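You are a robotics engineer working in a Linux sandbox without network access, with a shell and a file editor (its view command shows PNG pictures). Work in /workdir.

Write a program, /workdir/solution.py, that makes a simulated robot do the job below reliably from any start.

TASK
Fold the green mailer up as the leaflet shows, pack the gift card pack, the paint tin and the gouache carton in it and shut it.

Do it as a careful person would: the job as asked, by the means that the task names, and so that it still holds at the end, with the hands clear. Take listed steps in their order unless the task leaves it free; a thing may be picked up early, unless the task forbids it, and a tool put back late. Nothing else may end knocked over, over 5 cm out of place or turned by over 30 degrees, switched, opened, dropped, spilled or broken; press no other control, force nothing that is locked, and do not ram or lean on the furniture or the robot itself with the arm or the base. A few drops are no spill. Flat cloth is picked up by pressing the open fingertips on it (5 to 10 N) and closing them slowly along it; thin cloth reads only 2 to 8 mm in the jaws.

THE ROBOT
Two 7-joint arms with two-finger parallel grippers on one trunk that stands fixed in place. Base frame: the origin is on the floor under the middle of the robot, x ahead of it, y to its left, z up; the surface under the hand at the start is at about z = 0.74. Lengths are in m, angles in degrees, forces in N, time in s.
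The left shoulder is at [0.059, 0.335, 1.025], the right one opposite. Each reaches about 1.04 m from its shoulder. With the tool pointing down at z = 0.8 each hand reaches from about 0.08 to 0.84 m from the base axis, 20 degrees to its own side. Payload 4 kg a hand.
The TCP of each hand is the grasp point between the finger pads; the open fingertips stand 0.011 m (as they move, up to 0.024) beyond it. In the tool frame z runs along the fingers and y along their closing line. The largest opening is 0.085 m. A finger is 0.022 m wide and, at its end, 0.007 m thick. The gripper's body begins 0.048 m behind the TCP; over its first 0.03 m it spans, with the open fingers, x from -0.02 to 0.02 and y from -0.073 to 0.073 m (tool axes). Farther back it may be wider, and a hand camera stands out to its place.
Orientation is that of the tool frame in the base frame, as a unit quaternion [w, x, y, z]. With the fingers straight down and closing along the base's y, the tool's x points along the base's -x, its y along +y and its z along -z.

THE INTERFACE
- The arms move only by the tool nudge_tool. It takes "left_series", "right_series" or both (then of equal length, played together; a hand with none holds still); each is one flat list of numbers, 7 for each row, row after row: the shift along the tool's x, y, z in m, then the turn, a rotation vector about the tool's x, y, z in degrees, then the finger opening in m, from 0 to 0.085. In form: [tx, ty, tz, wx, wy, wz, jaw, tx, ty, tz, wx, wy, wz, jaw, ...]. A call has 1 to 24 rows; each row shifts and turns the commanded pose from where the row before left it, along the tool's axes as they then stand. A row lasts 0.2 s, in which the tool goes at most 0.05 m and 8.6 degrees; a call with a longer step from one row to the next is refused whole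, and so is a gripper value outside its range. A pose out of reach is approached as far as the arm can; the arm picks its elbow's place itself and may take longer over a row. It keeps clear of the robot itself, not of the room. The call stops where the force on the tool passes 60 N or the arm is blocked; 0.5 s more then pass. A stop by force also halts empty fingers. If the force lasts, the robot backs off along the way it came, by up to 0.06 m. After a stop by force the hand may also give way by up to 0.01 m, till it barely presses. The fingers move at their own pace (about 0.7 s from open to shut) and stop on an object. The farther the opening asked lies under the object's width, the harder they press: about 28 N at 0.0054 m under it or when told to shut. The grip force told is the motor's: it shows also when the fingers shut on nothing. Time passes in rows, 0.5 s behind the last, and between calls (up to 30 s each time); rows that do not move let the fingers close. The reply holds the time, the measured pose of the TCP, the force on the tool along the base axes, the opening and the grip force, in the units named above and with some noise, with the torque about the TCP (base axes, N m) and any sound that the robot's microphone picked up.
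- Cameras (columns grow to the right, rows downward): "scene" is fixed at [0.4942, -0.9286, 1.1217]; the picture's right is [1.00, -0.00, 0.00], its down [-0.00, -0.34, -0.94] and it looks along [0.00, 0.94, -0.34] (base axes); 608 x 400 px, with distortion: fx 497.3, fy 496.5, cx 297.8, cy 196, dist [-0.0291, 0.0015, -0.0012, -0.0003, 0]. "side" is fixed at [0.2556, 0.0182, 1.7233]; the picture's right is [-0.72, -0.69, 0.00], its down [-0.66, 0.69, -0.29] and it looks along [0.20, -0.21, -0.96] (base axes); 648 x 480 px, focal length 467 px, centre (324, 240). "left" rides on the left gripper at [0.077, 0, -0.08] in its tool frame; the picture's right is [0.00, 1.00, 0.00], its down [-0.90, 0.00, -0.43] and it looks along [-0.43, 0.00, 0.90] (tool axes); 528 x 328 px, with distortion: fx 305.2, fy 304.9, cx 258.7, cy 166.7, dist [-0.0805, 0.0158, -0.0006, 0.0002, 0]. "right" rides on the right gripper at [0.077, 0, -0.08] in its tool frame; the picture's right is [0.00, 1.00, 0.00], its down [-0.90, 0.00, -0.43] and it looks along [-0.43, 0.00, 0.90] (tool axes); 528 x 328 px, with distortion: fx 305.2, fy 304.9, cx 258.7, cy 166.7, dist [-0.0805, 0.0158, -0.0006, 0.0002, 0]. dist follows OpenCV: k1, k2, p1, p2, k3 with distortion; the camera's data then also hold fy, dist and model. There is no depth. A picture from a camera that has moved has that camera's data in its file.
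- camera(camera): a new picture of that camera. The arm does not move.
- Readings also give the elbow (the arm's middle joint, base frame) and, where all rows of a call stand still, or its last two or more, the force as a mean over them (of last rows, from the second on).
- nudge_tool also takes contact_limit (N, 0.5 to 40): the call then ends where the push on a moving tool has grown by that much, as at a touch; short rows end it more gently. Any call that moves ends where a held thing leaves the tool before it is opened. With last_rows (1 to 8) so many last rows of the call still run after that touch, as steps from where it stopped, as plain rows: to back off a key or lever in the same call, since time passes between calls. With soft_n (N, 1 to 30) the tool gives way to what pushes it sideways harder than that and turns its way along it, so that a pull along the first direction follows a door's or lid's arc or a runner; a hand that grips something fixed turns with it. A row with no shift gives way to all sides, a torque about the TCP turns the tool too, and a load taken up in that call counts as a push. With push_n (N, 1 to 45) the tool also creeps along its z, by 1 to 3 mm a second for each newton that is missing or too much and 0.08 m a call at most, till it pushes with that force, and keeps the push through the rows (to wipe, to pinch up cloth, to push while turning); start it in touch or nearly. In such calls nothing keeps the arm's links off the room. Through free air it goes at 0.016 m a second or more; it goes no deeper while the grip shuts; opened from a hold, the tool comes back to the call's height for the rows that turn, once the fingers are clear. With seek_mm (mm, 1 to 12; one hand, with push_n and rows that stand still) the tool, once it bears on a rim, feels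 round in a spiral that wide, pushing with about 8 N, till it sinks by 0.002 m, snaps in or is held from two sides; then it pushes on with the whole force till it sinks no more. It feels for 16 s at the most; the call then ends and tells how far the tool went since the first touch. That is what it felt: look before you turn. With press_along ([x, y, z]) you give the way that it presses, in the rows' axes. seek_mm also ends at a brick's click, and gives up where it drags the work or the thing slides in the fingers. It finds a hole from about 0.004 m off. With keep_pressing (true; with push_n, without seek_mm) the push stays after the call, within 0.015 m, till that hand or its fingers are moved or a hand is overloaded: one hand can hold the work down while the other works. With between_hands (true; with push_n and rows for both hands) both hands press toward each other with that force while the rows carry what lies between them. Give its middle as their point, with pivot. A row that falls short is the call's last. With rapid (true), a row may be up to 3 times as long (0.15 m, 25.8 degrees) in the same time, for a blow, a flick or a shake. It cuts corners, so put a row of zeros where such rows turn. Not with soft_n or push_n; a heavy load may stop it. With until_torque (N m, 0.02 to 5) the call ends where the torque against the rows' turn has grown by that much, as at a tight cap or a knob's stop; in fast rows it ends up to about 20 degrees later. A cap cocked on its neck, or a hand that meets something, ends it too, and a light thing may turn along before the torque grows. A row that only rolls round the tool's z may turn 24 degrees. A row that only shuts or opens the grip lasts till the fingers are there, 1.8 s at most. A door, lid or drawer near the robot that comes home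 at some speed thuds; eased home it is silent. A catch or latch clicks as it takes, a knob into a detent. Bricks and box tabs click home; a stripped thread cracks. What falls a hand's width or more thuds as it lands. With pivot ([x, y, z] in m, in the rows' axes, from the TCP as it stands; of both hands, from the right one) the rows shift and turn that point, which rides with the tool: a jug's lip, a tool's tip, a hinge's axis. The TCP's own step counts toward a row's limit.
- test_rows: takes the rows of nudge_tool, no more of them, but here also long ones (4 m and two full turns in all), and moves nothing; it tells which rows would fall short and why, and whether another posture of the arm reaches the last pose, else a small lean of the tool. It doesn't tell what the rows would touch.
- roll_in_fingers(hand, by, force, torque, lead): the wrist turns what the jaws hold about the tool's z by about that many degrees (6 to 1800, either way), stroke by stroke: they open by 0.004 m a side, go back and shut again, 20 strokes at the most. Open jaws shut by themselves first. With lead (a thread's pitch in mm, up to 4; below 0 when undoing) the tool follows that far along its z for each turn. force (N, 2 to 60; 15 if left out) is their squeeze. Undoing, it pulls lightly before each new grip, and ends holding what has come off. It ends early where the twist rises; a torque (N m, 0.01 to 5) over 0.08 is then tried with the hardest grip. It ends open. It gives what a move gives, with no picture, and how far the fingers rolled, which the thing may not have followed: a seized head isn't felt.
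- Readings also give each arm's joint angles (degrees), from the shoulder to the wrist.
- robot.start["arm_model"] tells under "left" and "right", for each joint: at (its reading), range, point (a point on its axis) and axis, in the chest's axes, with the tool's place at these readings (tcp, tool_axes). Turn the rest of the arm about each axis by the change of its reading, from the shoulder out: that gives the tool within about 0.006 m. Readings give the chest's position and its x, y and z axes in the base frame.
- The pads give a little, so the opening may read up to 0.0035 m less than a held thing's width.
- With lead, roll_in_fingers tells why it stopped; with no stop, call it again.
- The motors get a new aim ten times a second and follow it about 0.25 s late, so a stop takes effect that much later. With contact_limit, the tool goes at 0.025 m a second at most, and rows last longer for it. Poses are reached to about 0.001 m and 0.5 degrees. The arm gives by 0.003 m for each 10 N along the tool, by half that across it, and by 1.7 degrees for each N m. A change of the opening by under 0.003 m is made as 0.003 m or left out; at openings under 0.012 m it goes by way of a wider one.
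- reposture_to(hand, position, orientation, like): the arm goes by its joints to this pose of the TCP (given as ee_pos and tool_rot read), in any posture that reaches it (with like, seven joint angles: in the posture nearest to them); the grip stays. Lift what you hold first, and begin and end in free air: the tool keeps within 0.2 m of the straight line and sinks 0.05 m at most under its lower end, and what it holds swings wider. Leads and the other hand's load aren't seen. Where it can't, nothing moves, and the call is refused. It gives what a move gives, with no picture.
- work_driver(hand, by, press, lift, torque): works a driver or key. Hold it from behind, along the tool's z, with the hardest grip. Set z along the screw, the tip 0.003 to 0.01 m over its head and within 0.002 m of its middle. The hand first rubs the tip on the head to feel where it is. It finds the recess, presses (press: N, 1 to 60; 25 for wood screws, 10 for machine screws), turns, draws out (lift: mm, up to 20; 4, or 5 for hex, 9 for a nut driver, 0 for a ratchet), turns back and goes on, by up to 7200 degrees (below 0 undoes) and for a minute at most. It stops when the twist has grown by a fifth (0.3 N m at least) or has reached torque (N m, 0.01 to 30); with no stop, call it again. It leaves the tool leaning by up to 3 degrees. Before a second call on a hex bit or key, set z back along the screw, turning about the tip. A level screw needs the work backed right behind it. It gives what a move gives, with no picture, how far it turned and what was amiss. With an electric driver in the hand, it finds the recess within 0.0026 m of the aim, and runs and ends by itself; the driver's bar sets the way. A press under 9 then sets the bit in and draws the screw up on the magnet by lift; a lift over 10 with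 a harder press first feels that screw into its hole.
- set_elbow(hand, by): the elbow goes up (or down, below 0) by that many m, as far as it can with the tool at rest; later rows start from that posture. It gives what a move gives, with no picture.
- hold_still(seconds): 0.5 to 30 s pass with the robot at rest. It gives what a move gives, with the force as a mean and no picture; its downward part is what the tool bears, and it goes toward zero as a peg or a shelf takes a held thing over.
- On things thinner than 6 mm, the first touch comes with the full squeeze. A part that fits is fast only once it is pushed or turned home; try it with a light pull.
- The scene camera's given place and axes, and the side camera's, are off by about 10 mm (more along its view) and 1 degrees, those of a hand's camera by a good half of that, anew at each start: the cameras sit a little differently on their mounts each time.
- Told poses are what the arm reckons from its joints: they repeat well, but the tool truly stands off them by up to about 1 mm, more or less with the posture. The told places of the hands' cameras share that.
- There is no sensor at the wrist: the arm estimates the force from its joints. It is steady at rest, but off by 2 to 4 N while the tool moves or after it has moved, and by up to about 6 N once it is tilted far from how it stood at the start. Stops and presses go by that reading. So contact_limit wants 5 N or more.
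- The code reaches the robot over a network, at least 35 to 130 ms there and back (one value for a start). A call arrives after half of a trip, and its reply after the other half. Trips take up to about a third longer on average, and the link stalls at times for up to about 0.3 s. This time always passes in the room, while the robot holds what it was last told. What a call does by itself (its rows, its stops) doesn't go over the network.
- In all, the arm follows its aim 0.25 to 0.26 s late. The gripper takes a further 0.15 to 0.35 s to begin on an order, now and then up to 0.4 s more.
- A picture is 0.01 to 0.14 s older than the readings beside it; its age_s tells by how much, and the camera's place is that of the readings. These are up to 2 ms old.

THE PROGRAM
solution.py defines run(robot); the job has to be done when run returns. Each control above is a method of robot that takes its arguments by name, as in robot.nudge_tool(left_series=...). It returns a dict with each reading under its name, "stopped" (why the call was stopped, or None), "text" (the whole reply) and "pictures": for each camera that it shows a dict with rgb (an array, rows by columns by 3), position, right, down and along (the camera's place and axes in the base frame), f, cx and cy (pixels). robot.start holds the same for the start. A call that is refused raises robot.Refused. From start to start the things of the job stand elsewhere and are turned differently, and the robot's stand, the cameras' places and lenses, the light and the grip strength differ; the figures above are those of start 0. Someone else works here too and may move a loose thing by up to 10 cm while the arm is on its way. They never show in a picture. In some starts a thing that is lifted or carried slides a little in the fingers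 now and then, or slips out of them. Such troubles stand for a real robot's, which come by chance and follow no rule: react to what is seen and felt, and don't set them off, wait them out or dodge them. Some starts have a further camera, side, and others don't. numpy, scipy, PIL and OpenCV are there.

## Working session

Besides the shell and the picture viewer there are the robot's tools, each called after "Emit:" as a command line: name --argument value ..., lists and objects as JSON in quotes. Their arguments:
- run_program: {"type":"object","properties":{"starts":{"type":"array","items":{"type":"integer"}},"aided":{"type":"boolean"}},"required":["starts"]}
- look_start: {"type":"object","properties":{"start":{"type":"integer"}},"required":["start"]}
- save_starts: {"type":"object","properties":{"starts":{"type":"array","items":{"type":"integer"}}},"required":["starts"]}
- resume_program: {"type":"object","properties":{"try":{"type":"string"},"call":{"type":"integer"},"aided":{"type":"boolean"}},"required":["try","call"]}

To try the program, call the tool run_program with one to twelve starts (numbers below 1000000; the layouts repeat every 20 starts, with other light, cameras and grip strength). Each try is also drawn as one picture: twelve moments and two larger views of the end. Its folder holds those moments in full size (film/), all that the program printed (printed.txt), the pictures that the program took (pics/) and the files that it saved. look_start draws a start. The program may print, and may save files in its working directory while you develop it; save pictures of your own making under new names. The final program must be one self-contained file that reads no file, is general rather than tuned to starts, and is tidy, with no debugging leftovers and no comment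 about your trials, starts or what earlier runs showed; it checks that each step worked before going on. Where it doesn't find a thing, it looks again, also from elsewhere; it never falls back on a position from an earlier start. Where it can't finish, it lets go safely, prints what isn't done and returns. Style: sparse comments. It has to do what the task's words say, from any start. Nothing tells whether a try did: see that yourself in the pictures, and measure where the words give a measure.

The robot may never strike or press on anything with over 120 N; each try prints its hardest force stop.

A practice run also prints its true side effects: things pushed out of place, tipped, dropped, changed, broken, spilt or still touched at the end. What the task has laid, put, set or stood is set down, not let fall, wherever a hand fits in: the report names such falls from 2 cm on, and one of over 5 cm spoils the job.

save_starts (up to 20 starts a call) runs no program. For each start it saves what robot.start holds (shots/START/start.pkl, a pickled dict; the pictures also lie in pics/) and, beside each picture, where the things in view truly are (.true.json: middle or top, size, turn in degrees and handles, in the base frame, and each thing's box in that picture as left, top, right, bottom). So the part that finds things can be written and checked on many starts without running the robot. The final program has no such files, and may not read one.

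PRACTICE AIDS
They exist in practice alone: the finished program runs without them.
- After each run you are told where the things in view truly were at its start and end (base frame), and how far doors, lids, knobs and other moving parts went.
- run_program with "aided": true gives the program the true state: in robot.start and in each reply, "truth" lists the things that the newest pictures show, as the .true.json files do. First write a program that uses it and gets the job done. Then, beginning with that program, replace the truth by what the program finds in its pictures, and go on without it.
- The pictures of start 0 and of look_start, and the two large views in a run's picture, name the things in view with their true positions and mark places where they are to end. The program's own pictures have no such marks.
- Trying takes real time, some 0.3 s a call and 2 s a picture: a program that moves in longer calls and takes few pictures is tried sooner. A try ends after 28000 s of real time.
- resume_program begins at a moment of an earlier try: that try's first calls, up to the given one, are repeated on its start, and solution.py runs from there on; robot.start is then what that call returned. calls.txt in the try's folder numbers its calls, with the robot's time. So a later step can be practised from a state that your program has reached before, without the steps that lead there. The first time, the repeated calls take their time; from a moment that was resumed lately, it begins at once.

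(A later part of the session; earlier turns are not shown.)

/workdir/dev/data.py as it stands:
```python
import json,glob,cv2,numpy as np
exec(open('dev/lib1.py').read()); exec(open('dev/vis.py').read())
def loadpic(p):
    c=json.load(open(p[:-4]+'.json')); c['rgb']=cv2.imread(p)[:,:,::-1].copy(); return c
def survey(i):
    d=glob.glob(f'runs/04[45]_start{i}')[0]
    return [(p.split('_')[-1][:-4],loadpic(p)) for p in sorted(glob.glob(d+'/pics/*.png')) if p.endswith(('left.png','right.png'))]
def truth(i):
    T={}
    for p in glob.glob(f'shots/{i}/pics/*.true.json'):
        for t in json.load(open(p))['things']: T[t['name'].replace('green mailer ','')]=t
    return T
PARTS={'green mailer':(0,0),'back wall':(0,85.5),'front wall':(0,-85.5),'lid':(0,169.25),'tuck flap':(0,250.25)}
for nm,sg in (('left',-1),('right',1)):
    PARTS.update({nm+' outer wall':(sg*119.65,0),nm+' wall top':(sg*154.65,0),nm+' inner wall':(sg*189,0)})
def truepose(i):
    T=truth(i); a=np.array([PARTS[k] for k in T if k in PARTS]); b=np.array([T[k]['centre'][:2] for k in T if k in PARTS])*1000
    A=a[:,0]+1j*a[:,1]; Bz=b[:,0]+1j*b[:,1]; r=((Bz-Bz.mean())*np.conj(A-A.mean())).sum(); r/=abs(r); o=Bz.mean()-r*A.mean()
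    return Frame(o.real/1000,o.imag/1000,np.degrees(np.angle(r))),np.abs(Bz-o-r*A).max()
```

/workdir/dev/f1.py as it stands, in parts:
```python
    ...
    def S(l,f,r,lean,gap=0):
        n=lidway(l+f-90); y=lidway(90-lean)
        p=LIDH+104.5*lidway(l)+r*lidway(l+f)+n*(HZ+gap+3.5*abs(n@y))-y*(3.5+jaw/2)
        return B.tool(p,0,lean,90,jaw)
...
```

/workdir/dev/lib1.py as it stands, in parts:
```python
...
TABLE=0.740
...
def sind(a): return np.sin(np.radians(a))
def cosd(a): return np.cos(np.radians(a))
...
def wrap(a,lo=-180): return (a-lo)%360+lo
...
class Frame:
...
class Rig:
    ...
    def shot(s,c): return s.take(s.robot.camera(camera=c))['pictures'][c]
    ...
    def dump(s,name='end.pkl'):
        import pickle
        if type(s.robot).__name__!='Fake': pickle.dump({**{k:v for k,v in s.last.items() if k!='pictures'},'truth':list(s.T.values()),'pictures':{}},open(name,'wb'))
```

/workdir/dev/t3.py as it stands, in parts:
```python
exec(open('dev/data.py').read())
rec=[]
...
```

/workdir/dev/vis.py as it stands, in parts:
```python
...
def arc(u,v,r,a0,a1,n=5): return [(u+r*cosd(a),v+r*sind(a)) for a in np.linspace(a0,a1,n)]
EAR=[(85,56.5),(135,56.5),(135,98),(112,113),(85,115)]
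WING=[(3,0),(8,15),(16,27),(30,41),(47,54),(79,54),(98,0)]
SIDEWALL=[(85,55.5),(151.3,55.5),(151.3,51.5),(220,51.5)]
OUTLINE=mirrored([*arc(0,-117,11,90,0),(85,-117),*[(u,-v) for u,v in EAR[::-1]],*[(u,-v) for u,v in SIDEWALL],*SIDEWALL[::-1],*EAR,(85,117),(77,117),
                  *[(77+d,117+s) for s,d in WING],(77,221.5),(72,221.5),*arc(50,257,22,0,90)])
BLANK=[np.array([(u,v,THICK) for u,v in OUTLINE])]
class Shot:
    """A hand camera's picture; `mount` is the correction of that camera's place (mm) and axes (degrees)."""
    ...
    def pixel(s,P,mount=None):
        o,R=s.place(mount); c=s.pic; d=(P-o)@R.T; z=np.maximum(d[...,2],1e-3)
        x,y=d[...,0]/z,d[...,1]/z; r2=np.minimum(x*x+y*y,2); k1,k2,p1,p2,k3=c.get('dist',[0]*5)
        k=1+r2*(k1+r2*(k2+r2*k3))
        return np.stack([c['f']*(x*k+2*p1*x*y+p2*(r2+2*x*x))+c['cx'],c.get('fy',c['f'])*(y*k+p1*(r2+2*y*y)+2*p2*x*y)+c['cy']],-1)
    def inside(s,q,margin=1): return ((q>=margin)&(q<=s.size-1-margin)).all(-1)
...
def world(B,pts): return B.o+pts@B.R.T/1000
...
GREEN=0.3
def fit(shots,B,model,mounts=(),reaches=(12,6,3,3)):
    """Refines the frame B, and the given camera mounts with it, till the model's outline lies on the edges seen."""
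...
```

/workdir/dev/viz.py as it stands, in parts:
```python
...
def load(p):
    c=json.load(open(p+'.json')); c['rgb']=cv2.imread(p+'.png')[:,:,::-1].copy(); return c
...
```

View /workdir/v/a.png

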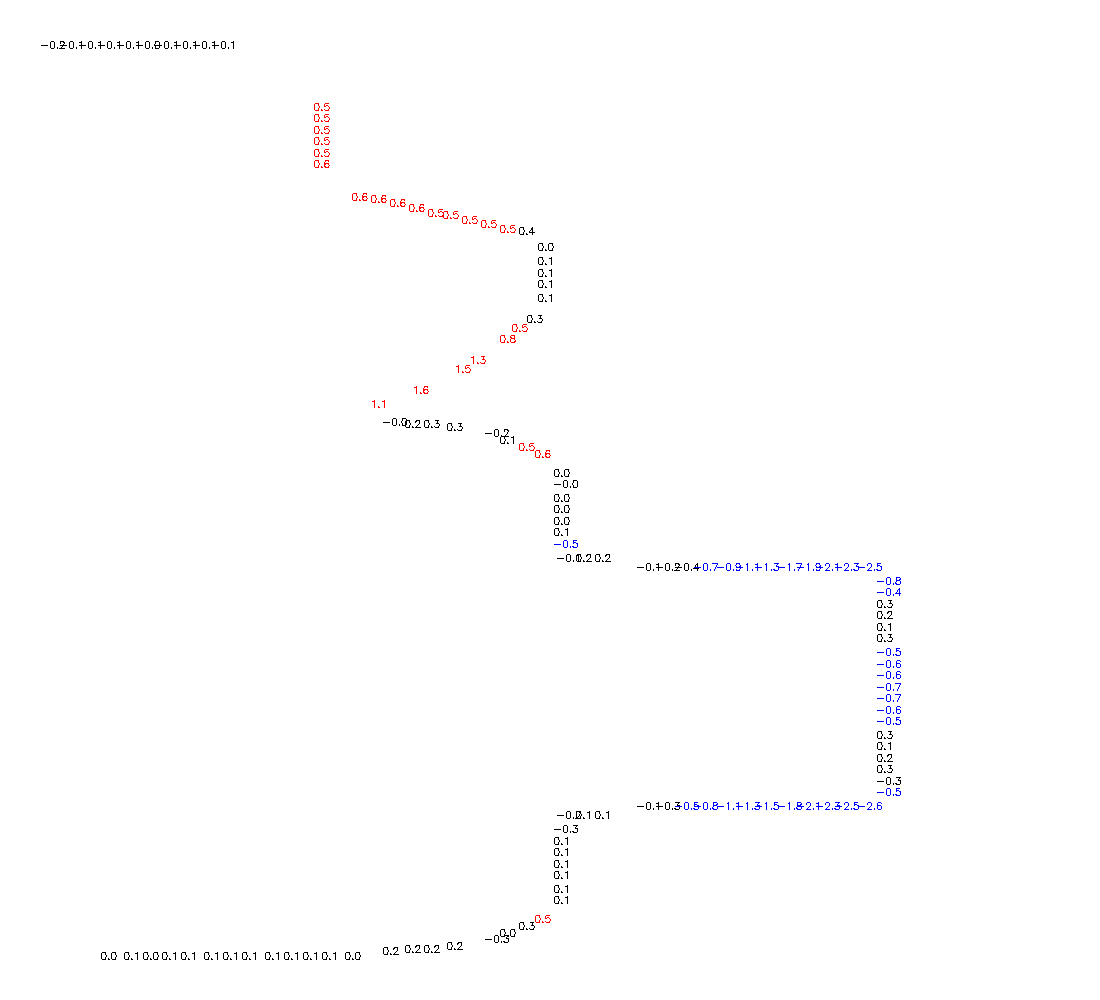

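```bash
cd /workdir; python3 - <<'E'
s=open('dev/vis.py').read()
s=s.replace("(151.3,55.5),(151.3,51.5),(220,51.5)]","(151.3,55.5),(151.3,51.5),(158,51.4),(219.5,48.7)]")
s=s.replace("WING=[(3,0),(8,15),(16,27),(30,41),(47,54),(79,54),(98,0)]","WING=[(2,0),(6.6,15.5),(14.8,27.9),(29.4,41.7),(46.8,54),(79.4,54),(98.6,0)]")
s=s.replace("(72,221.5),*arc(50,257,22,0,90)","(72.5,221.5),*arc(50.5,257,22,0,90)")
open('dev/vis.py','w').write(s)
E
cat > dev/t1.py <<'E'
exec(open('dev/data.py').read())
E=[]
for i in range(20):
    M={'left':np.zeros(6),'right':np.zeros(6)}
    A=[Shot(p,M[h]) for h,p in survey(i)]; S=A[2:]; T,e=truepose(i)
    F,q=fit(S,T,BLANK,list(M.values()),(14,10,6,3,3)); 
    o=f'{i} {np.round((F.o-T.o)[:2]*1000,1)} {wrap(F.yaw-T.yaw):.2f} q {q:.2f} rms {np.median(np.abs(fit.last[1])):.2f} |'
    for s in A:
        G,q=fit([s],F,BLANK); n=len(fit.last[1])
        if q>0.5 and n>100: o+=f' {np.round((G.o-F.o)[:2]*1000,1)}'
        else: o+=' -'
    print(re.sub(' +',' ',o).replace('[ ','['))
E
python3 dev/t1.py
```

```text
0 [-0.9 0.3] -0.07 q 0.99 rms 0.13 | - [0.2 0.6] [-0.1 -0.1] [-0. 0.] - [0.1 0.1] [0.1 -0. ] [0. -0.]
1 [0.1 0.2] 0.25 q 0.93 rms 0.12 | [0.8 0. ] [-0.1 -0.3] [-0.3 0.2] [0.2 -0.3] - [-0.1 -0.1] [0. -0.] [0.1 0.1]
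2 [1.6 -2.2] 0.32 q 0.94 rms 0.26 | - [-1.6 -0.7] [-0.1 0.3] [0.6 -1.2] - [-0.5 -0.2] [-0.1 0.1] [0.6 1. ]
3 [-0.6 0. ] 0.03 q 0.98 rms 0.15 | [0.7 0.6] [-0.3 -0.3] [-0. 0.1] [0. 0.2] - [0. -0.3] [0. 0.2] [-0.1 -0.3]
4 [-0.1 0.8] -0.07 q 0.94 rms 0.13 | - [0.1 0.5] [-0. -0.4] [0.2 0.2] - [-0.1 -0. ] [0.2 0. ] [-0.2 0.2]
5 [0.4 0.2] 0.13 q 0.89 rms 0.17 | - [1. -0.4] [-0.7 -0.6] [-0.2 0. ] - [0.3 0.3] - [0.1 0.1]
6 [0.6 -0.6] 0.14 q 0.95 rms 0.12 | - [-0.2 -0.2] [-0.1 0.2] [-0.1 -0.3] - [-0.1 -0.1] [-0.1 0.1] [0.2 -0. ]
7 [0.3 0.6] -0.11 q 0.99 rms 0.11 | - [-0.2 -0.3] [0.1 0.1] [0. -0.1] - [-0. -0.1] [-0.1 0.4] [0. 0.1]
8 [-0.2 -0.2] -0.13 q 0.94 rms 0.15 | [-0.6 -0.3] [-0. 0.] [-0.1 0.1] [-0.1 -0.8] [-0.2 0.5] [-0.2 0.1] [-0.2 0.3] [0.4 -0.1]
9 [1.1 -0.4] 0.23 q 0.98 rms 0.15 | - [0.5 -0.5] [-0.2 -0.3] [-0. 0.] - [0.1 0.1] [0.2 -0.2] [0. 0.1]
10 [0.9 -0.6] 0.11 q 0.95 rms 0.15 | - [0.1 -0.4] [0.1 0.6] [-0.2 -0.5] - [-0. 0.] [-0.6 -0.4] [0.2 0. ]
11 [-0.5 -1.4] 0.15 q 0.99 rms 0.16 | - [0.5 -0.6] [-0.1 -0.1] [-0.3 -0.2] - [0.1 0.3] [0.2 -0.2] [0.3 -0.1]
12 [-0.1 -0.2] -0.04 q 0.99 rms 0.13 | - [-0. 0.1] [0.1 0. ] [0. 0.1] - [0. 0.] [-0. -0.] [-0.1 0. ]
13 [-0.3 -0.4] 0.05 q 0.99 rms 0.14 | - [-0. -0.6] [0. -0.] [0. 0.2] - [0.1 -0.2] [0.2 0.2] [-0.2 -0.2]
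14 [-0.4 0.3] 0.24 q 0.95 rms 0.12 | - [0.7 -0.6] [-0.1 0.1] [0.1 -0.2] - [-0.2 0.1] [-0.2 -0.1] [0.2 0.2]
15 [2.2 0.3] 0.09 q 0.96 rms 0.11 | [-0.6 0.2] [0.5 -0.9] [-0.1 0.1] [0.2 -0.4] [0. 0.2] [-0.2 -0.2] [-0.1 0.2] [0.2 0.2]
16 [-0.1 0.3] 0.08 q 0.95 rms 0.15 | - [0.1 -0.2] [0. 0.2] [-0.1 0.3] - [0.2 -0.2] [-0.4 0.3] [-0. -0.2]
17 [0.1 0.2] 0.11 q 0.94 rms 0.13 | - [0.5 -0.3] [-0. -0.1] [-0. 0.1] - [0. 0.2] [0.2 -0.3] [-0. 0.2]
18 [-0.5 -0.7] 0.12 q 0.96 rms 0.17 | - [1. -0.2] [-0.2 -0.4] [-0.1 0.1] [-0.2 0.9] [0.1 0.2] [0.4 -0.4] [0.1 0. ]
19 [0.9 -0.8] 0.06 q 0.97 rms 0.14 | [0.3 -0. ] [0.1 -0.3] [-0. -0.1] [-0. 0.] - [0.1 0. ] [0. 0.1] [0. -0.]
```

```bash
cd /workdir; cat >> dev/vis.py <<'E'
def plan(shot,xs,ys,z=TABLE):
    """The picture as a map of the level z, rows along x and columns along y, and where it is valid."""
    q=shot.pixel(np.stack(np.broadcast_arrays(xs[:,None],ys[None],z),-1)).astype(np.float32)
    return cv2.remap(shot.rgb,q[...,0],q[...,1],cv2.INTER_LINEAR),shot.inside(q)
E
cat > dev/t4.py <<'E'
exec(open('dev/data.py').read())
import pickle
ims=[]; CAL={}
xs=np.arange(0.95,0.1,-0.003); ys=np.arange(0.55,-0.65,-0.003)
for i in range(20):
    M={'left':np.zeros(6),'right':np.zeros(6)}
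    A=[Shot(p,M[h]) for h,p in survey(i)]; S=A[2:]; T,e=truepose(i)
    F,q=fit(S,T,BLANK,list(M.values()),(14,10,6,3,3)); CAL[i]=(M,(*F.o[:2],F.yaw))
    st=[]
    for s in S:
        im,ok=plan(s,xs,ys); im[~ok|(im.max(2)<75)&(xs[:,None]>0.3)]=np.nan; st.append(im)
    import warnings; warnings.simplefilter('ignore')
    im=np.nan_to_num(np.nanmedian(st,0)).astype(np.uint8)
    for x in np.arange(.2,.91,.1): cv2.line(im,(0,int((.95-x)/.003)),(8,int((.95-x)/.003)),(255,0,0))
    for y in np.arange(-.6,.51,.1): cv2.line(im,(int((.55-y)/.003),0),(int((.55-y)/.003),8 if abs(y)>.01 else 20),(255,0,0))
    cv2.putText(im,str(i),(12,25),0,0.7,(255,255,0),2); ims.append(im)
pickle.dump(CAL,open('v/cal.pkl','wb'))
cv2.imwrite('v/a.png',np.vstack([np.hstack(ims[i:i+4]) for i in range(0,20,4)])[:,:,::-1])
E
python3 dev/t4.py
```

```text
(no output)
```

View /workdir/v/a.png

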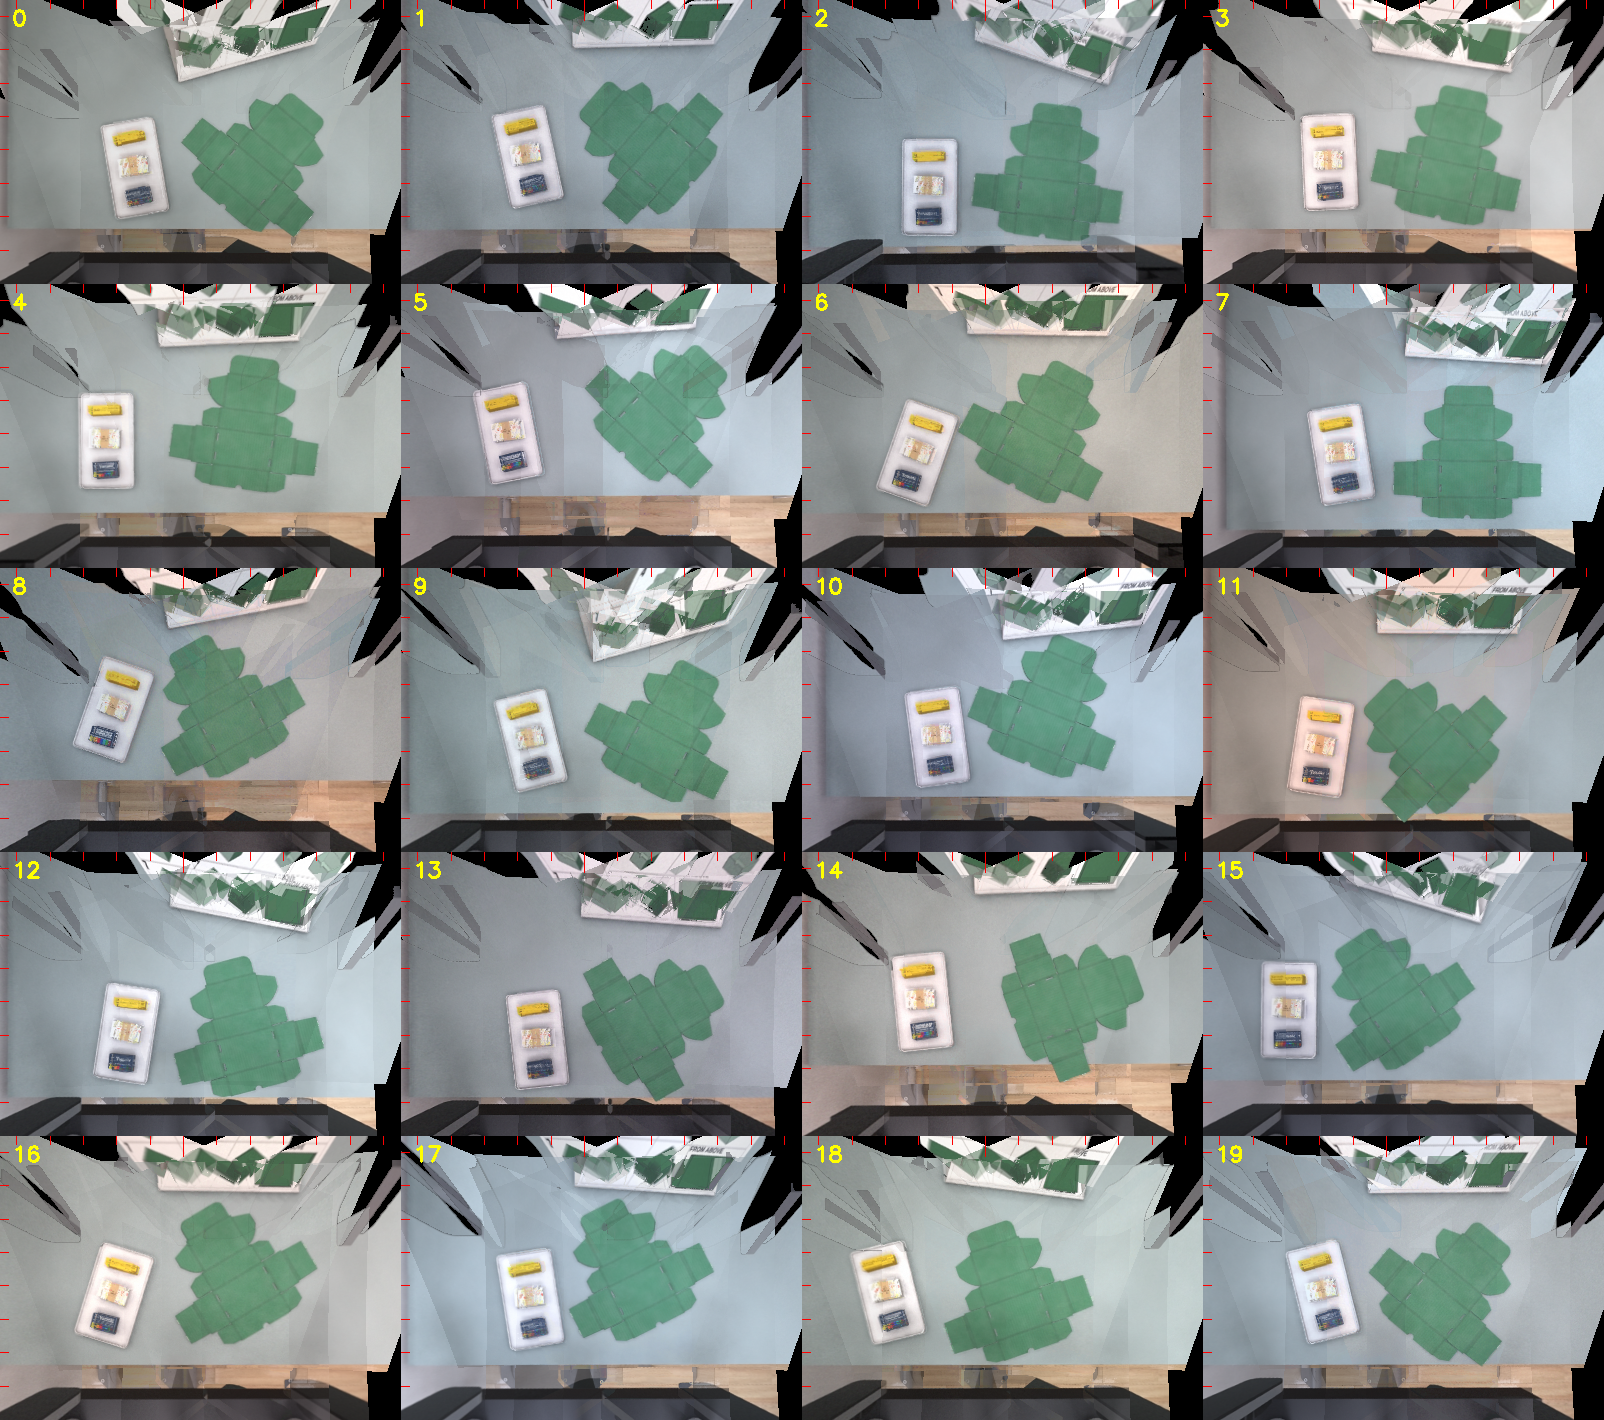

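```bash
cd /workdir; cat >> dev/vis.py <<'E'
def table_edge(shots):
    """x of the table's near edge: the farthest long line across the near part of the maps."""
    xs,ys=np.arange(0.12,0.42,0.001),np.arange(-0.5,0.4,0.004); steps=[]
    for s in shots:
        im,ok=plan(s,xs,ys); im=np.log(cv2.blur(im,(5,1))+10)
        steps.append(np.where(ok[4:]&ok[:-4],np.linalg.norm(im[4:]-im[:-4],axis=2),np.nan))
    steps=np.hstack(steps)
    line=np.array([np.nanmedian(r) if np.isfinite(r).sum()>100 else 0 for r in steps])
    strong=np.flatnonzero(line>0.12)
    if not len(strong): return None
    near=slice(max(strong[-1]-8,0),strong[-1]+3)
    return np.average(xs[2:-2][near],weights=line[near]**2)
def clutter(shots,B,edge):
    """Points of the table top where all views show something else than bare table or the blank."""
    xs,ys=np.arange(edge+0.02,0.9,0.003),np.arange(-0.62,0.3,0.003); votes=np.zeros((2,len(xs),len(ys)))
    for s in shots:
        im,ok=plan(s,xs,ys); grey=cv2.GaussianBlur(im.mean(2),(0,0),0.7)
        busy=cv2.morphologyEx(np.log(grey+10),cv2.MORPH_GRADIENT,np.ones((3,3)))>0.09
        ok=cv2.erode((ok&(cv2.blur(grey,(3,3))>60)).astype(np.uint8),np.ones((5,5)))>0
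        votes+=ok&(cv2.dilate(busy.astype(np.uint8),np.ones((3,3)))>0),ok
    i,j=np.nonzero((votes[1]>=2)&(votes[0]>0.7*votes[1]))
    P=np.c_[xs[i],ys[j],np.full(len(i),TABLE)]
    return P[gap_to_blank(B,P)>14]
def gap_to_blank(B,P):
    c=np.float32(OUTLINE)
    return np.array([-cv2.pointPolygonTest(c,(u,v),True) for u,v,_ in (P-B.o)@B.R*1000])
Item=namedtuple('Item','name length width tall patch colour')
def lab(im):
    r,g,b=np.moveaxis(np.log(im+0.03),2,0); return g,r-g,g-b
ITEMS=(Item('paint tin',72,50,17,(72,50),lambda g,rg,gb:(g<-0.5)&(rg<-0.05)&(gb<-0.1)&(g>-1.9)),
       Item('gift card pack',85,54,16,(24,54),lambda g,rg,gb:(rg>0.1)&(rg<0.36)&(gb>0.12)&(gb<0.5)&(g>-0.6)),
       Item('gouache carton',92,26,19,(92,26),lambda g,rg,gb:(gb>0.6)&(rg>-0.05)))
def find_item(shot,item,around,span,floor=4):
    """The item's frame (u along its length) and how well its coloured patch fills it."""
    res=0.0015; d=np.arange(-span,span,res); xs,ys=around[0]+d,around[1]+d
    im,ok=plan(shot,xs,ys,TABLE+(floor+item.tall*0.6)/1000)
    plain=shot.rgb[(shot.green<GREEN/2)&(shot.rgb.min(2)>0.7*shot.rgb.max(2))]
    white=np.percentile(plain,75,axis=0)
    mask=(item.colour(*lab(cv2.GaussianBlur(im,(0,0),0.8)/white))&ok).astype(np.float32)
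    k=np.arange(-42,43)*res*1000; best=(-1,)
    for yaw in range(-180,0,2):
        u=np.abs(k[:,None]*cosd(yaw)+k*sind(yaw))-item.patch[0]/2; v=np.abs(k*cosd(yaw)-k[:,None]*sind(yaw))-item.patch[1]/2
        inner,outer=[np.clip((m-np.maximum(u,v))/1.5+0.5,0,1) for m in (0,9)]; ring=outer-inner
        score=cv2.filter2D(mask,-1,inner/inner.sum()-ring/ring.sum(),borderType=cv2.BORDER_CONSTANT)
        i,j=np.unravel_index(score.argmax(),score.shape)
        best=max(best,(score[i,j],xs[i],ys[j],yaw))
    find_item.mask=mask; find_item.im=im
    return Frame(*best[1:]),best[0]
E
cat > dev/t5.py <<'E'
exec(open('dev/data.py').read())
import pickle
CAL=pickle.load(open('v/cal.pkl','rb')); ims=[]; ms=[]; OB={}
for i in range(20):
    M,f=CAL[i]; B=Frame(*f); S=[Shot(p,M[h]) for h,p in survey(i)][2:]; T=truth(i); t0=time.time()
    e=table_edge(S); P=clutter(S,B,e); t1=time.time(); OB[i]=(e,P)
    im=np.full((200,240,3),255,np.uint8); px=lambda P:np.int32(np.c_[(0.35-P[:,1])/.004,(0.95-P[:,0])/.004])
    for p in px(P): im[p[1],p[0]]=0
    cv2.polylines(im,[px(world(B,BLANK[0]))],True,(0,150,0)); cv2.rectangle(im,(0,0),(239,199),(200,200,200)); ims.append(im)
    o=f'{i} edge {e:.4f}'; row=[]
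    for it in ITEMS:
        t=T[it.name]
        for s in (S[0],S[4]):
            I,sc=find_item(s,it,(0.48,0.2),0.24)
            o+=f" | {np.round((I.o[:2]-t['centre'][:2])*1000).astype(int)} {wrap(2*(I.yaw-t['yaw']))/2:.0f} {sc:.2f}"
        row.append(find_item.mask)
    ms.append(cv2.resize(np.dstack(row)*255,(240,240)).astype(np.uint8))
    print(re.sub(' +',' ',o).replace('[ ','['),'%.1f %.1f'%(t1-t0,time.time()-t1))
pickle.dump(OB,open('v/ob.pkl','wb'))
cv2.imwrite('v/a.png',np.vstack([np.hstack(ims[i:i+5]) for i in range(0,20,5)]+[np.hstack(ms[:5])]))
E
python3 dev/t5.py
```

```text
0 edge 0.2646 | [0 4] 1 0.27 | [-3 1] 1 0.25 | [2 1] 0 0.90 | [1 -2] -2 0.90 | [0 1] -2 0.75 | [0 -1] 0 0.86 0.1 2.6
1 edge 0.2640 | [-1 3] -1 0.42 | [-23 -9] 11 0.05 | [1 5] -2 0.86 | [0 0] 0 0.90 | [0 3] -4 0.67 | [0 1] 0 0.94 0.1 2.6
2 edge 0.2138 | [-1 1] 2 0.50 | [-3 -2] 2 0.48 | [0 5] -1 0.77 | [-1 -1] 1 0.80 | [0 3] -1 0.79 | [-212 49] 25 0.05 0.1 2.4
3 edge 0.2643 | [1 1] 2 0.38 | [-7 -10] -32 0.06 | [2 3] 1 0.91 | [1 -2] 1 0.90 | [-1 0] -3 0.73 | [0 -1] -1 0.92 0.1 2.5
4 edge 0.2654 | [1 2] -1 0.36 | [-14 20] 23 0.04 | [2 4] 0 0.90 | [1 -1] 0 0.93 | [0 1] -2 0.78 | [0 1] 0 0.93 0.1 2.5
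5 edge 0.3158 | [1 -3] 0 0.45 | [-25 15] 12 0.01 | [0 0] -1 0.83 | [0 -3] 1 0.88 | [2 -1] 1 0.64 | [-1 -3] 1 0.88 0.1 2.6
6 edge 0.2650 | [0 2] 0 0.42 | [-1 -1] 2 0.26 | [2 3] -1 0.85 | [1 -1] -1 0.87 | [1 1] -3 0.83 | [1 1] -1 0.85 0.1 2.5
7 edge 0.2148 | [2 3] 2 0.32 | [-1 0] -2 0.37 | [3 2] -1 0.86 | [1 -1] 3 0.78 | [2 2] -1 0.75 | [2 -1] -1 0.92 0.1 2.6
8 edge 0.3145 | [2 3] 0 0.51 | [-10 9] -10 0.01 | [4 4] -1 0.88 | [3 1] 1 0.92 | [2 1] -3 0.70 | [0 1] 1 0.79 0.1 2.5
9 edge 0.2160 | [0 0] -1 0.34 | [0 -1] -3 0.34 | [3 2] 0 0.88 | [1 -3] -2 0.90 | [0 0] -2 0.77 | [1 -2] -2 0.61 0.1 2.5
10 edge 0.2655 | [1 3] 0 0.36 | [-2 -1] 0 0.36 | [3 3] 3 0.81 | [2 -3] 1 0.83 | [2 2] -1 0.77 | [2 -1] -1 0.83 0.1 2.5
11 edge 0.2140 | [-1 0] -2 0.37 | [-1 -2] -8 0.29 | [0 2] 1 0.90 | [-1 -3] 1 0.91 | [-1 -1] -1 0.81 | [1 -1] 3 0.15 0.1 2.5
12 edge 0.2152 | [1 1] -2 0.43 | [-1 0] 0 0.40 | [2 3] -1 0.84 | [0 -1] 1 0.86 | [1 0] -1 0.84 | [-205 77] 33 0.04 0.1 2.5
13 edge 0.2148 | [-1 3] 1 0.33 | [-1 0] 1 0.46 | [2 2] 2 0.81 | [0 -3] 2 0.81 | [0 0] -2 0.80 | [-212 27] 18 0.04 0.1 2.6
14 edge 0.3131 | [-1 2] 2 0.35 | [-177 -219] 80 0.00 | [0 4] 1 0.89 | [-1 0] 1 0.92 | [-4 2] 1 0.70 | [-1 2] 1 0.89 0.1 2.5
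15 edge 0.2668 | [2 2] 0 0.50 | [-10 -8] 24 0.16 | [4 6] -1 0.79 | [2 0] -1 0.89 | [2 2] -3 0.71 | [2 -5] 1 0.62 0.1 2.6
16 edge 0.2649 | [0 4] 0 0.38 | [-10 6] -50 0.08 | [3 4] -1 0.88 | [0 0] -1 0.92 | [0 1] -3 0.81 | [0 0] -1 0.90 0.1 2.5
17 edge 0.2652 | [0 2] 2 0.33 | [-3 -2] 2 0.24 | [1 3] -1 0.78 | [1 -1] 1 0.85 | [0 1] -3 0.79 | [0 -1] -1 0.93 0.1 2.6
18 edge 0.2649 | [0 0] -1 0.41 | [-33 -33] -43 0.03 | [0 2] 0 0.91 | [0 -1] 0 0.92 | [-2 -1] -4 0.67 | [10 -37] 2 0.47 0.1 2.5
19 edge 0.2657 | [2 0] -1 0.42 | [-4 -2] 9 0.06 | [3 1] 0 0.91 | [2 -2] 0 0.91 | [-1 0] -4 0.70 | [0 -1] 0 0.93 0.1 2.7
```

View /workdir/v/a.png

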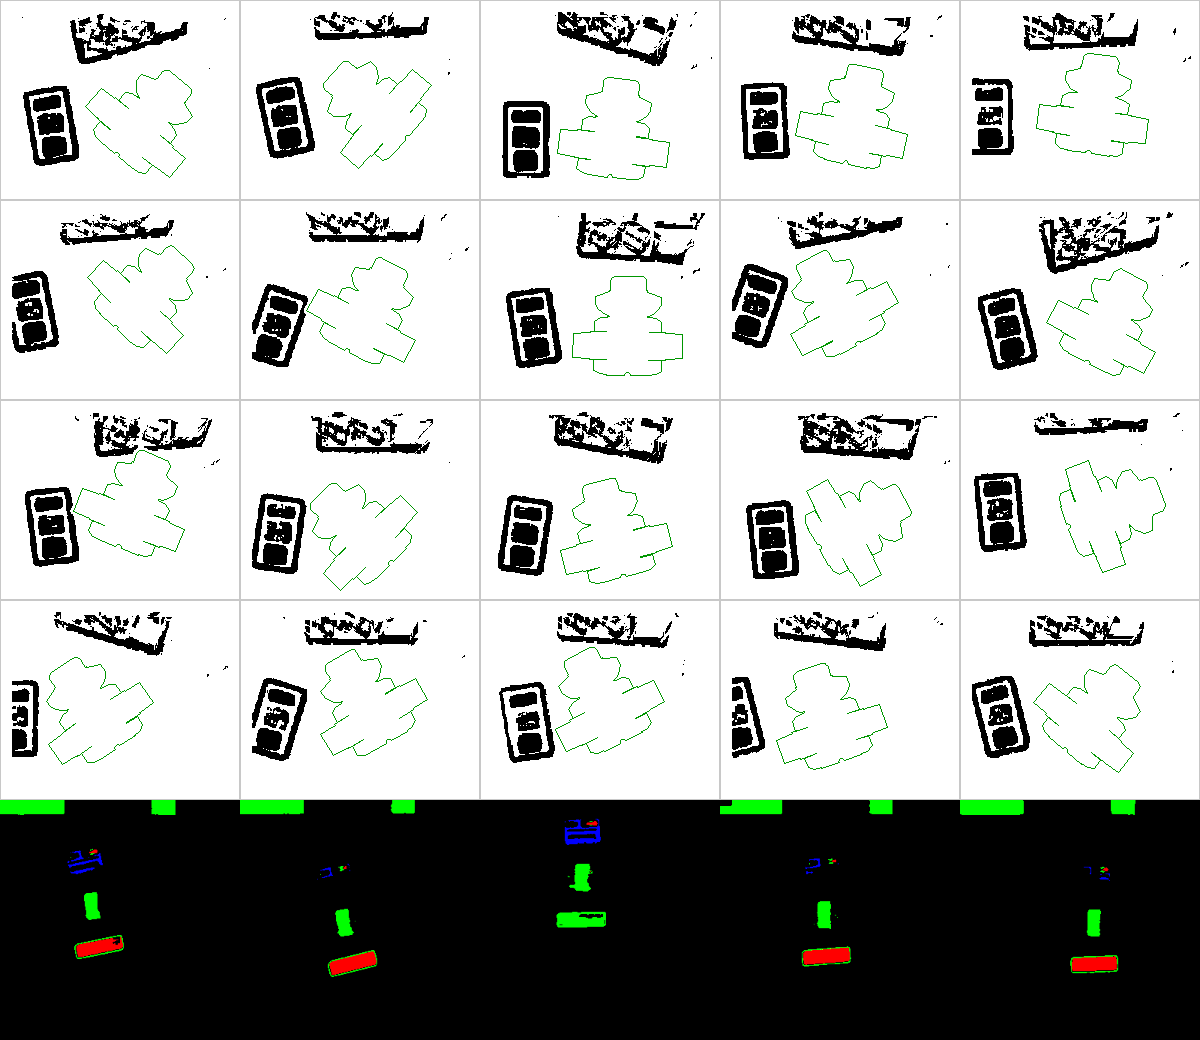

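```bash
cd /workdir; cat > dev/t6.py <<'E'
exec(open('dev/data.py').read())
import pickle
CAL=pickle.load(open('v/cal.pkl','rb')); R={it.name:[] for it in ITEMS}; ims={it.name:[] for it in ITEMS}
for i in range(20):
    M,f=CAL[i]; S=[Shot(p,M[h]) for h,p in survey(i)]; T=truth(i)
    for it in ITEMS:
        t=T[it.name]; F=Frame(*t['centre'][:2],t['yaw'])
        u,v=np.meshgrid(np.arange(-55,55,1.),np.arange(-40,40,1.)); P=world(F,np.stack([u,v,u*0+4+it.tall],-1))
        for k,s in enumerate(S):
            q=s.pixel(P).astype(np.float32)
            if not s.inside(q).all() or (q[...,1].max()>225): continue
            plain=s.rgb[(s.green<GREEN/2)&(s.rgb.min(2)>0.7*s.rgb.max(2))]; white=np.percentile(plain,75,axis=0)
            im=cv2.remap(s.rgb,q[...,0],q[...,1],1); m=(abs(u)<it.patch[0]/2-3)&(abs(v)<it.patch[1]/2-3)
            R[it.name].append([np.median(c[m]) for c in lab(im/white)]); ims[it.name].append(np.clip(im/white*190,0,255).astype(np.uint8))
rows=[]
for k,r in R.items():
    r=np.array(r); print(k,len(r)); print(np.round(np.percentile(r,[0,5,50,95,100],axis=0).T,2))
    o=np.argsort(r[:,2]); rows.append(np.hstack([ims[k][j] for j in o[np.r_[0,1,2,3,len(o)//3,len(o)//2,-4,-3,-2,-1]]]))
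cv2.imwrite('v/a.png',np.vstack(rows)[:,:,::-1])
E
python3 dev/t6.py
```

```text
paint tin 56
[[-0.85 -0.79 -0.66 -0.08  0.22]
 [-0.13 -0.1  -0.05  0.02  0.03]
 [-0.2  -0.19 -0.15 -0.08 -0.05]]
gift card pack 68
[[-0.05 -0.04  0.03  0.09  0.11]
 [ 0.19  0.21  0.23  0.24  0.24]
 [ 0.21  0.23  0.25  0.27  0.28]]
gouache carton 64
[[-0.05  0.06  0.18  0.24  0.37]
 [ 0.02  0.14  0.2   0.24  0.25]
 [ 0.27  0.44  1.    1.15  1.24]]
```

View /workdir/v/a.png

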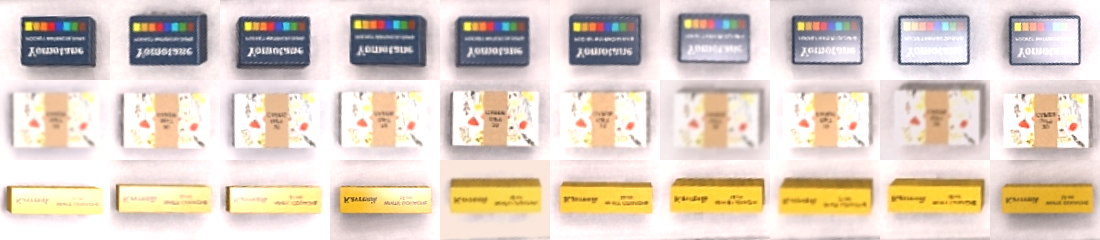

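```bash
cd /workdir; cat runs/0[234]*/printed.txt | grep -E "STOP|NOTE" | sed -E 's/[0-9]+(\.[0-9]+)?/#/g' | cut -c1-220 | sort | uniq -c | sort -rn | head -20; python3 - <<'E'
import pickle,numpy as np
print([np.round(pickle.load(open(f'shots/{i}/start.pkl','rb'))['pictures']['scene']['position'],2).tolist() for i in range(20)])
E
cut -c1-200 runs/043_start4/printed.txt | grep -v "^   q" | awk 'NR%2==0' | head -70
```

```text
      4    STOP # stopped in row # (left hand): the held thing left the tool; the commanded pose is now the measured one
      4    NOTE # ['heard: click, click']
      2    STOP # stopped in row # (right hand): the held thing left the tool; the commanded pose is now the measured one
      1    NOTE # ['right hand out of reach, approached as far as the arm can: row # (row #: joint # at its end (# is at the shoulder); short by # m and # degrees)']
[[0.49, -0.93, 1.12], [0.06, -0.71, 1.23], [-0.14, -1.01, 1.28], [0.22, -0.78, 1.22], [0.2, -0.79, 1.09], [0.13, -0.86, 1.13], [0.36, -0.81, 1.25], [-0.06, -0.82, 1.07], [0.08, -0.73, 1.14], [0.28, -0.91, 1.14], [0.49, -0.95, 1.1], [0.22, -0.81, 1.26], [-0.02, -0.72, 1.12], [0.14, -0.89, 1.07], [0.36, -1.24, 1.31], [-0.19, -0.33, 1.16], [0.08, -0.72, 1.1], [0.11, -0.77, 1.11], [0.28, -0.7, 1.25], [0.06, -1.18, 1.11]]
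[8] t=17 up | l [-85 -22 80] F=[0 0 0] w=0.0 | r [55 -8 40] F=[0 1 -1] w=0.0 [0.365, -0.21, 0.742] -90 0 
[13] t=32 hooked | l [-63 -35 60] e=[-1 -3 -1] F=[1 -3 -1] w=70.8 | r [-55 44 4] e=[0 2 5] F=[1 1 12] w=0.0 [0.367, -0.21, 0.742] -90 0 fw=72 low=1 row=1
[19] t=42 pinned | l [-63 -55 37] F=[1 0 2] w=2.8 | r [45 140 7] e=[0 0 3] F=[-1 -1 7] w=0.0 [0.365, -0.21, 0.742] -90 0 
[22] t=49 back | l [-62 -6 128] F=[2 1 0] w=3.2 | r [46 142 7] e=[1 2 4] F=[1 1 6] w=0.0 [0.392, -0.211, 0.788] -91 54 bw=52 fw=31 l=3
[25] t=56 carried | l [-62 -46 36] F=[2 0 5] w=3.2 | r [-22 363 149] F=[0 0 1] w=0.0 [0.419, -0.149, 0.742] -175 0 bw=42 fw=105 l=3
[28] t=66 156 | r [0 9 32] e=[0 1 8] F=[2 5 18] w=0.0 [0.419, -0.146, 0.741] -176 0 bw=144 fw=72 lbe=-16 l=-35 rbe=-16
[30] t=71 170 | r [0 4 25] e=[0 1 12] F=[3 4 26] w=0.0 [0.419, -0.146, 0.741] -176 0 bw=154 fw=72 lbe=-47 l=-49 rbe=-47
[32] t=78 dwelt | l [-63 -68 35] e=[-1 -3 0] F=[-3 -3 4] w=3.2 | r [0 1 19] e=[0 -1 9] F=[2 1 21] w=0.0 [0.419, -0.146, 0.741] -176 0 bw=162 fw=72 lbe=-77 l=-60 rbe=-77
[35] t=85 end | l [-62 -55 37] F=[0 -1 2] w=2.8 | r [60 279 139] F=[1 -3 0] w=0.0 [0.42, -0.149, 0.742] -175 0 lbe=-42 l=-30
[38] t=96 155 | r [53 27 10] F=[1 -2 0] w=0.0 [0.419, -0.209, 0.742] -89 0 rbe=154
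[40] t=101 rest | r [157 15 54] F=[-2 1 0] w=0.0 [0.419, -0.209, 0.742] -90 0 
[43] t=110 dwelt | r [53 -27 11] F=[-2 2 -2] w=0.0 [0.419, -0.209, 0.742] -90 0 lbe=-42 rfe=156
[46] t=115 rolled | l [-70 -55 41] F=[3 1 2] w=2.8 | r [244 -7 20] F=[1 0 0] w=0.0 [0.42, -0.204, 0.75] -90 4 lbe=-42 low=3 lwt=2
[48] t=118 down | l [-67 -54 36] e=[-5 0 -1] F=[-9 -1 7] w=2.8 | r [193 -5 39] e=[3 1 3] F=[6 1 2] w=0.0 [0.42, -0.204, 0.742] -90 0 lbe=-42 lwt=1 riw=26 rwt=21
[50] t=123 (82, 122) | r [84 -7 92] F=[-1 0 -2] w=29.9 [0.42, -0.208, 0.742] -90 0 lwt=1 riw=16 rwt=14
[52] t=126 (90, 162, 40, 47) | l [-63 -54 36] F=[-3 -1 5] w=2.8 | r [68 -6 68] F=[2 2 1] w=57.3 [0.42, -0.208, 0.742] -90 0 lwt=1 riw=26 rwt=40
[54] t=129 (90, 205, 40, 40) | l [-62 -54 36] F=[1 0 2] w=2.8 | r [67 -7 48] F=[-1 0 2] w=45.5 [0.42, -0.209, 0.742] -90 0 lwt=1 riw=24
[56] t=131 (90, 235, 48, 24) | l [-62 -54 36] F=[0 0 4] w=2.8 | r [70 -6 28] F=[-1 0 3] w=36.8 [0.42, -0.209, 0.741] -90 0 lwt=1 riw=43 rwt=98
[58] t=134 22 | l [-62 -54 36] F=[0 0 2] w=2.8 | r [76 -6 19] e=[-2 0 4] F=[-1 0 7] w=23.2 [0.42, -0.209, 0.741] -90 0 lwt=1 riw=70
[60] t=136 10 | l [-63 -54 36] F=[-2 0 4] w=2.8 | r [82 -6 19] e=[-2 0 4] F=[-3 0 7] w=9.2 [0.42, -0.208, 0.742] -90 0 lwt=1 riw=108 rwt=72
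[62] t=139 (90, 16) | r [96 -7 18] e=[-5 -1 1] F=[-9 -1 2] w=25.5 [0.419, -0.214, 0.742] -91 0 lwt=1 riw=101 rwt=80
[63] t=140 (91, 5) | r [97 -6 9] e=[-5 0 3] F=[-9 0 6] w=26.0 [0.419, -0.214, 0.741] -91 0 lwt=1 riw=100 rwt=80
[65] t=144 above | r [82 -1 79] F=[-1 0 0] w=0.0 [0.42, -0.209, 0.742] -90 0 l=-30 riw=99 rwt=80
[67] t=146 55 | r [81 0 65] e=[-2 0 10] F=[-2 -5 23] w=0.0 [0.42, -0.209, 0.742] -90 0 l=-30
[70] t=150 clamp | l [-62 -54 36] F=[1 0 1] w=2.8 | r [83 -1 34] F=[-1 -1 0] w=9.7 [0.42, -0.209, 0.742] -90 0 lwt=1
[75] t=165 155 | l [54 28 9] F=[-1 0 -2] w=0.0 [0.4, -0.299, 0.742] -90 0 lbe=157 lwt=1
[77] t=170 rest | l [158 16 53] F=[-3 2 -3] w=0.0 [0.399, -0.299, 0.742] -90 0 lwt=1
[80] t=181 dwelt | l [54 -27 9] F=[-2 2 -2] w=0.0 [0.399, -0.299, 0.742] -90 0 lfe=156 lwt=1
[83] t=186 rolled | l [246 -6 19] F=[-2 3 -2] w=0.0 | r [-90 -1 35] F=[-2 0 -1] w=9.7 [0.4, -0.3, 0.758] -90 11 lwt=1 l=-30
[85] t=188 down | l [190 -6 35] F=[-1 2 -3] w=0.0 | r [-84 -1 35] F=[-2 0 0] w=9.7 [0.399, -0.299, 0.743] -90 1 liw=7 low=18 lwt=8
[87] t=193 (82, 122) | l [84 -6 92] F=[0 2 -1] w=29.9 [0.399, -0.3, 0.742] -90 0 liw=10 llw=1 lwt=11
[89] t=197 (90, 162, 40, 47) | l [68 -6 67] F=[-1 0 -1] w=57.3 | r [-84 -1 35] F=[-1 -1 1] w=9.7 [0.399, -0.3, 0.742] -90 0 liw=12 llw=1 lwt=54
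[91] t=199 (90, 205, 40, 40) | l [68 -6 48] F=[1 0 2] w=44.4 | r [-84 -1 35] F=[-1 0 0] w=9.7 [0.399, -0.3, 0.742] -90 0 liw=11
   STOP 93 stopped in row 3 (left hand): the held thing left the tool; the commanded pose is now the measured one
[95] t=205 (90, 245, 52, 16) | l [74 -6 20] F=[-1 1 3] w=31.3 | r [-85 1 34] F=[0 0 5] w=9.7 [0.4, -0.301, 0.742] -90 0 liw=53 lwt=99
[97] t=207 16 | l [80 -5 20] e=[-1 1 5] F=[2 -2 8] w=19.6 | r [-85 1 35] F=[-1 0 1] w=9.7 [0.401, -0.301, 0.742] -90 0 lwt=82
   NOTE 99 ['heard: click, click']
[100] t=210 (90, 16) | l [97 -7 19] e=[-5 -1 2] F=[-8 1 0] w=25.3 [0.399, -0.297, 0.742] -90 0 liw=100 lwt=81
[102] t=213 off | l [84 -6 30] F=[-1 1 -1] w=30.4 [0.4, -0.301, 0.742] -90 0 liw=98 lwt=81
[104] t=216 62 | l [82 1 66] e=[-1 1 4] F=[-1 0 5] w=0.0 [0.4, -0.301, 0.741] -90 0 liw=98 llw=1 lwt=81
[106] t=219 51 | l [81 1 65] e=[-1 1 14] F=[4 -2 19] w=0.0 [0.4, -0.301, 0.742] -90 0 llw=1
[108] t=221 off | l [83 1 81] F=[-1 0 -1] w=0.0 [0.4, -0.301, 0.741] -90 0 llw=1
[118] t=240 forked | r [105 82 120] F=[-1 0 -2] w=7.1 [0.421, -0.211, 0.742] -90 0 l=-27
[121] t=250 rest | r [100 71 199] F=[-2 1 0] w=19.6 [0.421, -0.211, 0.742] -90 0 llw=1 rlw=62
[125] t=260 150 | r [49 72 114] F=[0 -1 -1] w=22.1 [0.422, -0.21, 0.742] -89 0 l=-28 rlw=147
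[127] t=264 dwelt | r [49 77 111] F=[0 1 -2] w=8.7 [0.421, -0.211, 0.742] -90 0 l=-28 rlw=169
[135] t=284 front | l [-199 -19 150] F=[2 1 0] w=0.0 | r [64 -53 36] F=[0 0 1] w=2.8 [0.421, -0.211, 0.742] -90 0 l=-30 rlw=96
[140] t=298 wing | l [59 63 129] F=[0 0 0] w=6.9 [0.422, -0.111, 0.742] -91 0 llw=122 l=-30
[146] t=315 forked | l [20 121 193] F=[-2 2 -2] w=6.0 [0.441, -0.221, 0.742] -90 0 llw=62 l=-28 rlw=96
[149] t=326 rest | l [72 61 234] F=[-3 2 -3] w=20.0 [0.441, -0.221, 0.742] -90 0 llw=62 l=-26 rlw=96 tf=47
[153] t=337 150 | l [47 72 114] F=[-1 2 -2] w=22.1 [0.442, -0.222, 0.742] -91 0 llw=148 l=-29 tf=47
[155] t=342 dwelt | l [47 77 111] F=[-2 2 -2] w=8.7 [0.441, -0.221, 0.742] -90 0 llw=170 l=-29 tf=47
[164] t=359 grip paint tin | l [0 0 9] F=[1 0 1] w=49.9 [0.441, -0.221, 0.741] -90 0 l=-30 rlw=96 tf=47
[165] t=364 over | l [0 -1 86] F=[1 0 -1] w=49.9 [0.441, -0.221, 0.741] -90 0 llw=97 l=-30 rlw=96
[169] t=371 packed | l [-191 -55 106] F=[0 0 0] w=57.3 [0.441, -0.221, 0.741] -90 0 llw=97 rlw=96
[174] t=378 grip gift card pack | l [-1 1 10] F=[0 0 1] w=54.1 [0.441, -0.221, 0.741] -90 0 l=-30 rlw=96 tf=47
[175] t=382 over | l [0 -2 88] F=[0 0 1] w=54.1 [0.441, -0.221, 0.741] -90 0 llw=97 l=-30 rlw=96
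[179] t=389 packed | l [-191 -55 108] F=[1 0 0] w=61.2 [0.441, -0.221, 0.741] -90 0 llw=97 rlw=96
[184] t=397 grip gouache carton | l [0 1 12] F=[1 0 1] w=25.5 [0.441, -0.221, 0.741] -90 0 l=-30 rlw=96 tf=47
[185] t=401 over | l [-1 -2 89] F=[1 1 -1] w=25.5 [0.441, -0.221, 0.741] -90 0 llw=97 l=-30 rlw=96
[189] t=408 packed | l [-190 -55 107] F=[1 0 0] w=33.1 [0.441, -0.221, 0.741] -90 0 llw=97 rlw=96
[192] t=414 braced | l [94 -9 58] e=[0 1 6] F=[1 0 10] w=20.7 | r [-232 -29 169] F=[0 0 0] w=0.0 [0.441, -0.221, 0.741] -90 0 llw=97 l=-30 rlw=96 tf=47
[197] t=426 (45, 105, 36, -6) | r [2 -16 112] F=[0 -1 6] w=46.0 [0.441, -0.221, 0.741] -90 0 llw=97 l=45 rlw=96 tf=101
[199] t=428 (58, 115, 36, -13) | r [2 -18 91] F=[1 -1 5] w=46.7 [0.442, -0.221, 0.741] -90 0 llw=97 l=57 rlw=96 tf=113
   STOP 201 stopped in row 1 (right hand): the held thing left the tool; the commanded pose is now the measured one
[203] t=432 (75, 101, 18, -7) | r [0 -27 78] F=[0 0 3] w=45.3 [0.442, -0.221, 0.741] -90 0 llw=97 l=74 rlw=96 tf=102
[205] t=434 85 | r [-1 -40 68] F=[-2 0 5] w=62.3 [0.442, -0.221, 0.741] -90 0 llw=97 l=85 rlw=96 tf=94
[207] t=436 94 | r [-1 -38 62] e=[0 2 3] F=[1 2 10] w=63.3 [0.442, -0.221, 0.741] -90 0 llw=97 l=92 rlw=96 tf=88
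[210] t=442 free | r [0 -39 113] F=[0 -1 1] w=62.3 [0.442, -0.221, 0.741] -90 0 llw=97 l=92 rlw=96 tf=88
[215] t=459 alone | r [0 -39 112] F=[-1 -1 2] w=62.1 [0.441, -0.219, 0.741] -90 0 llw=96 l=92 rlw=96 tf=88
```

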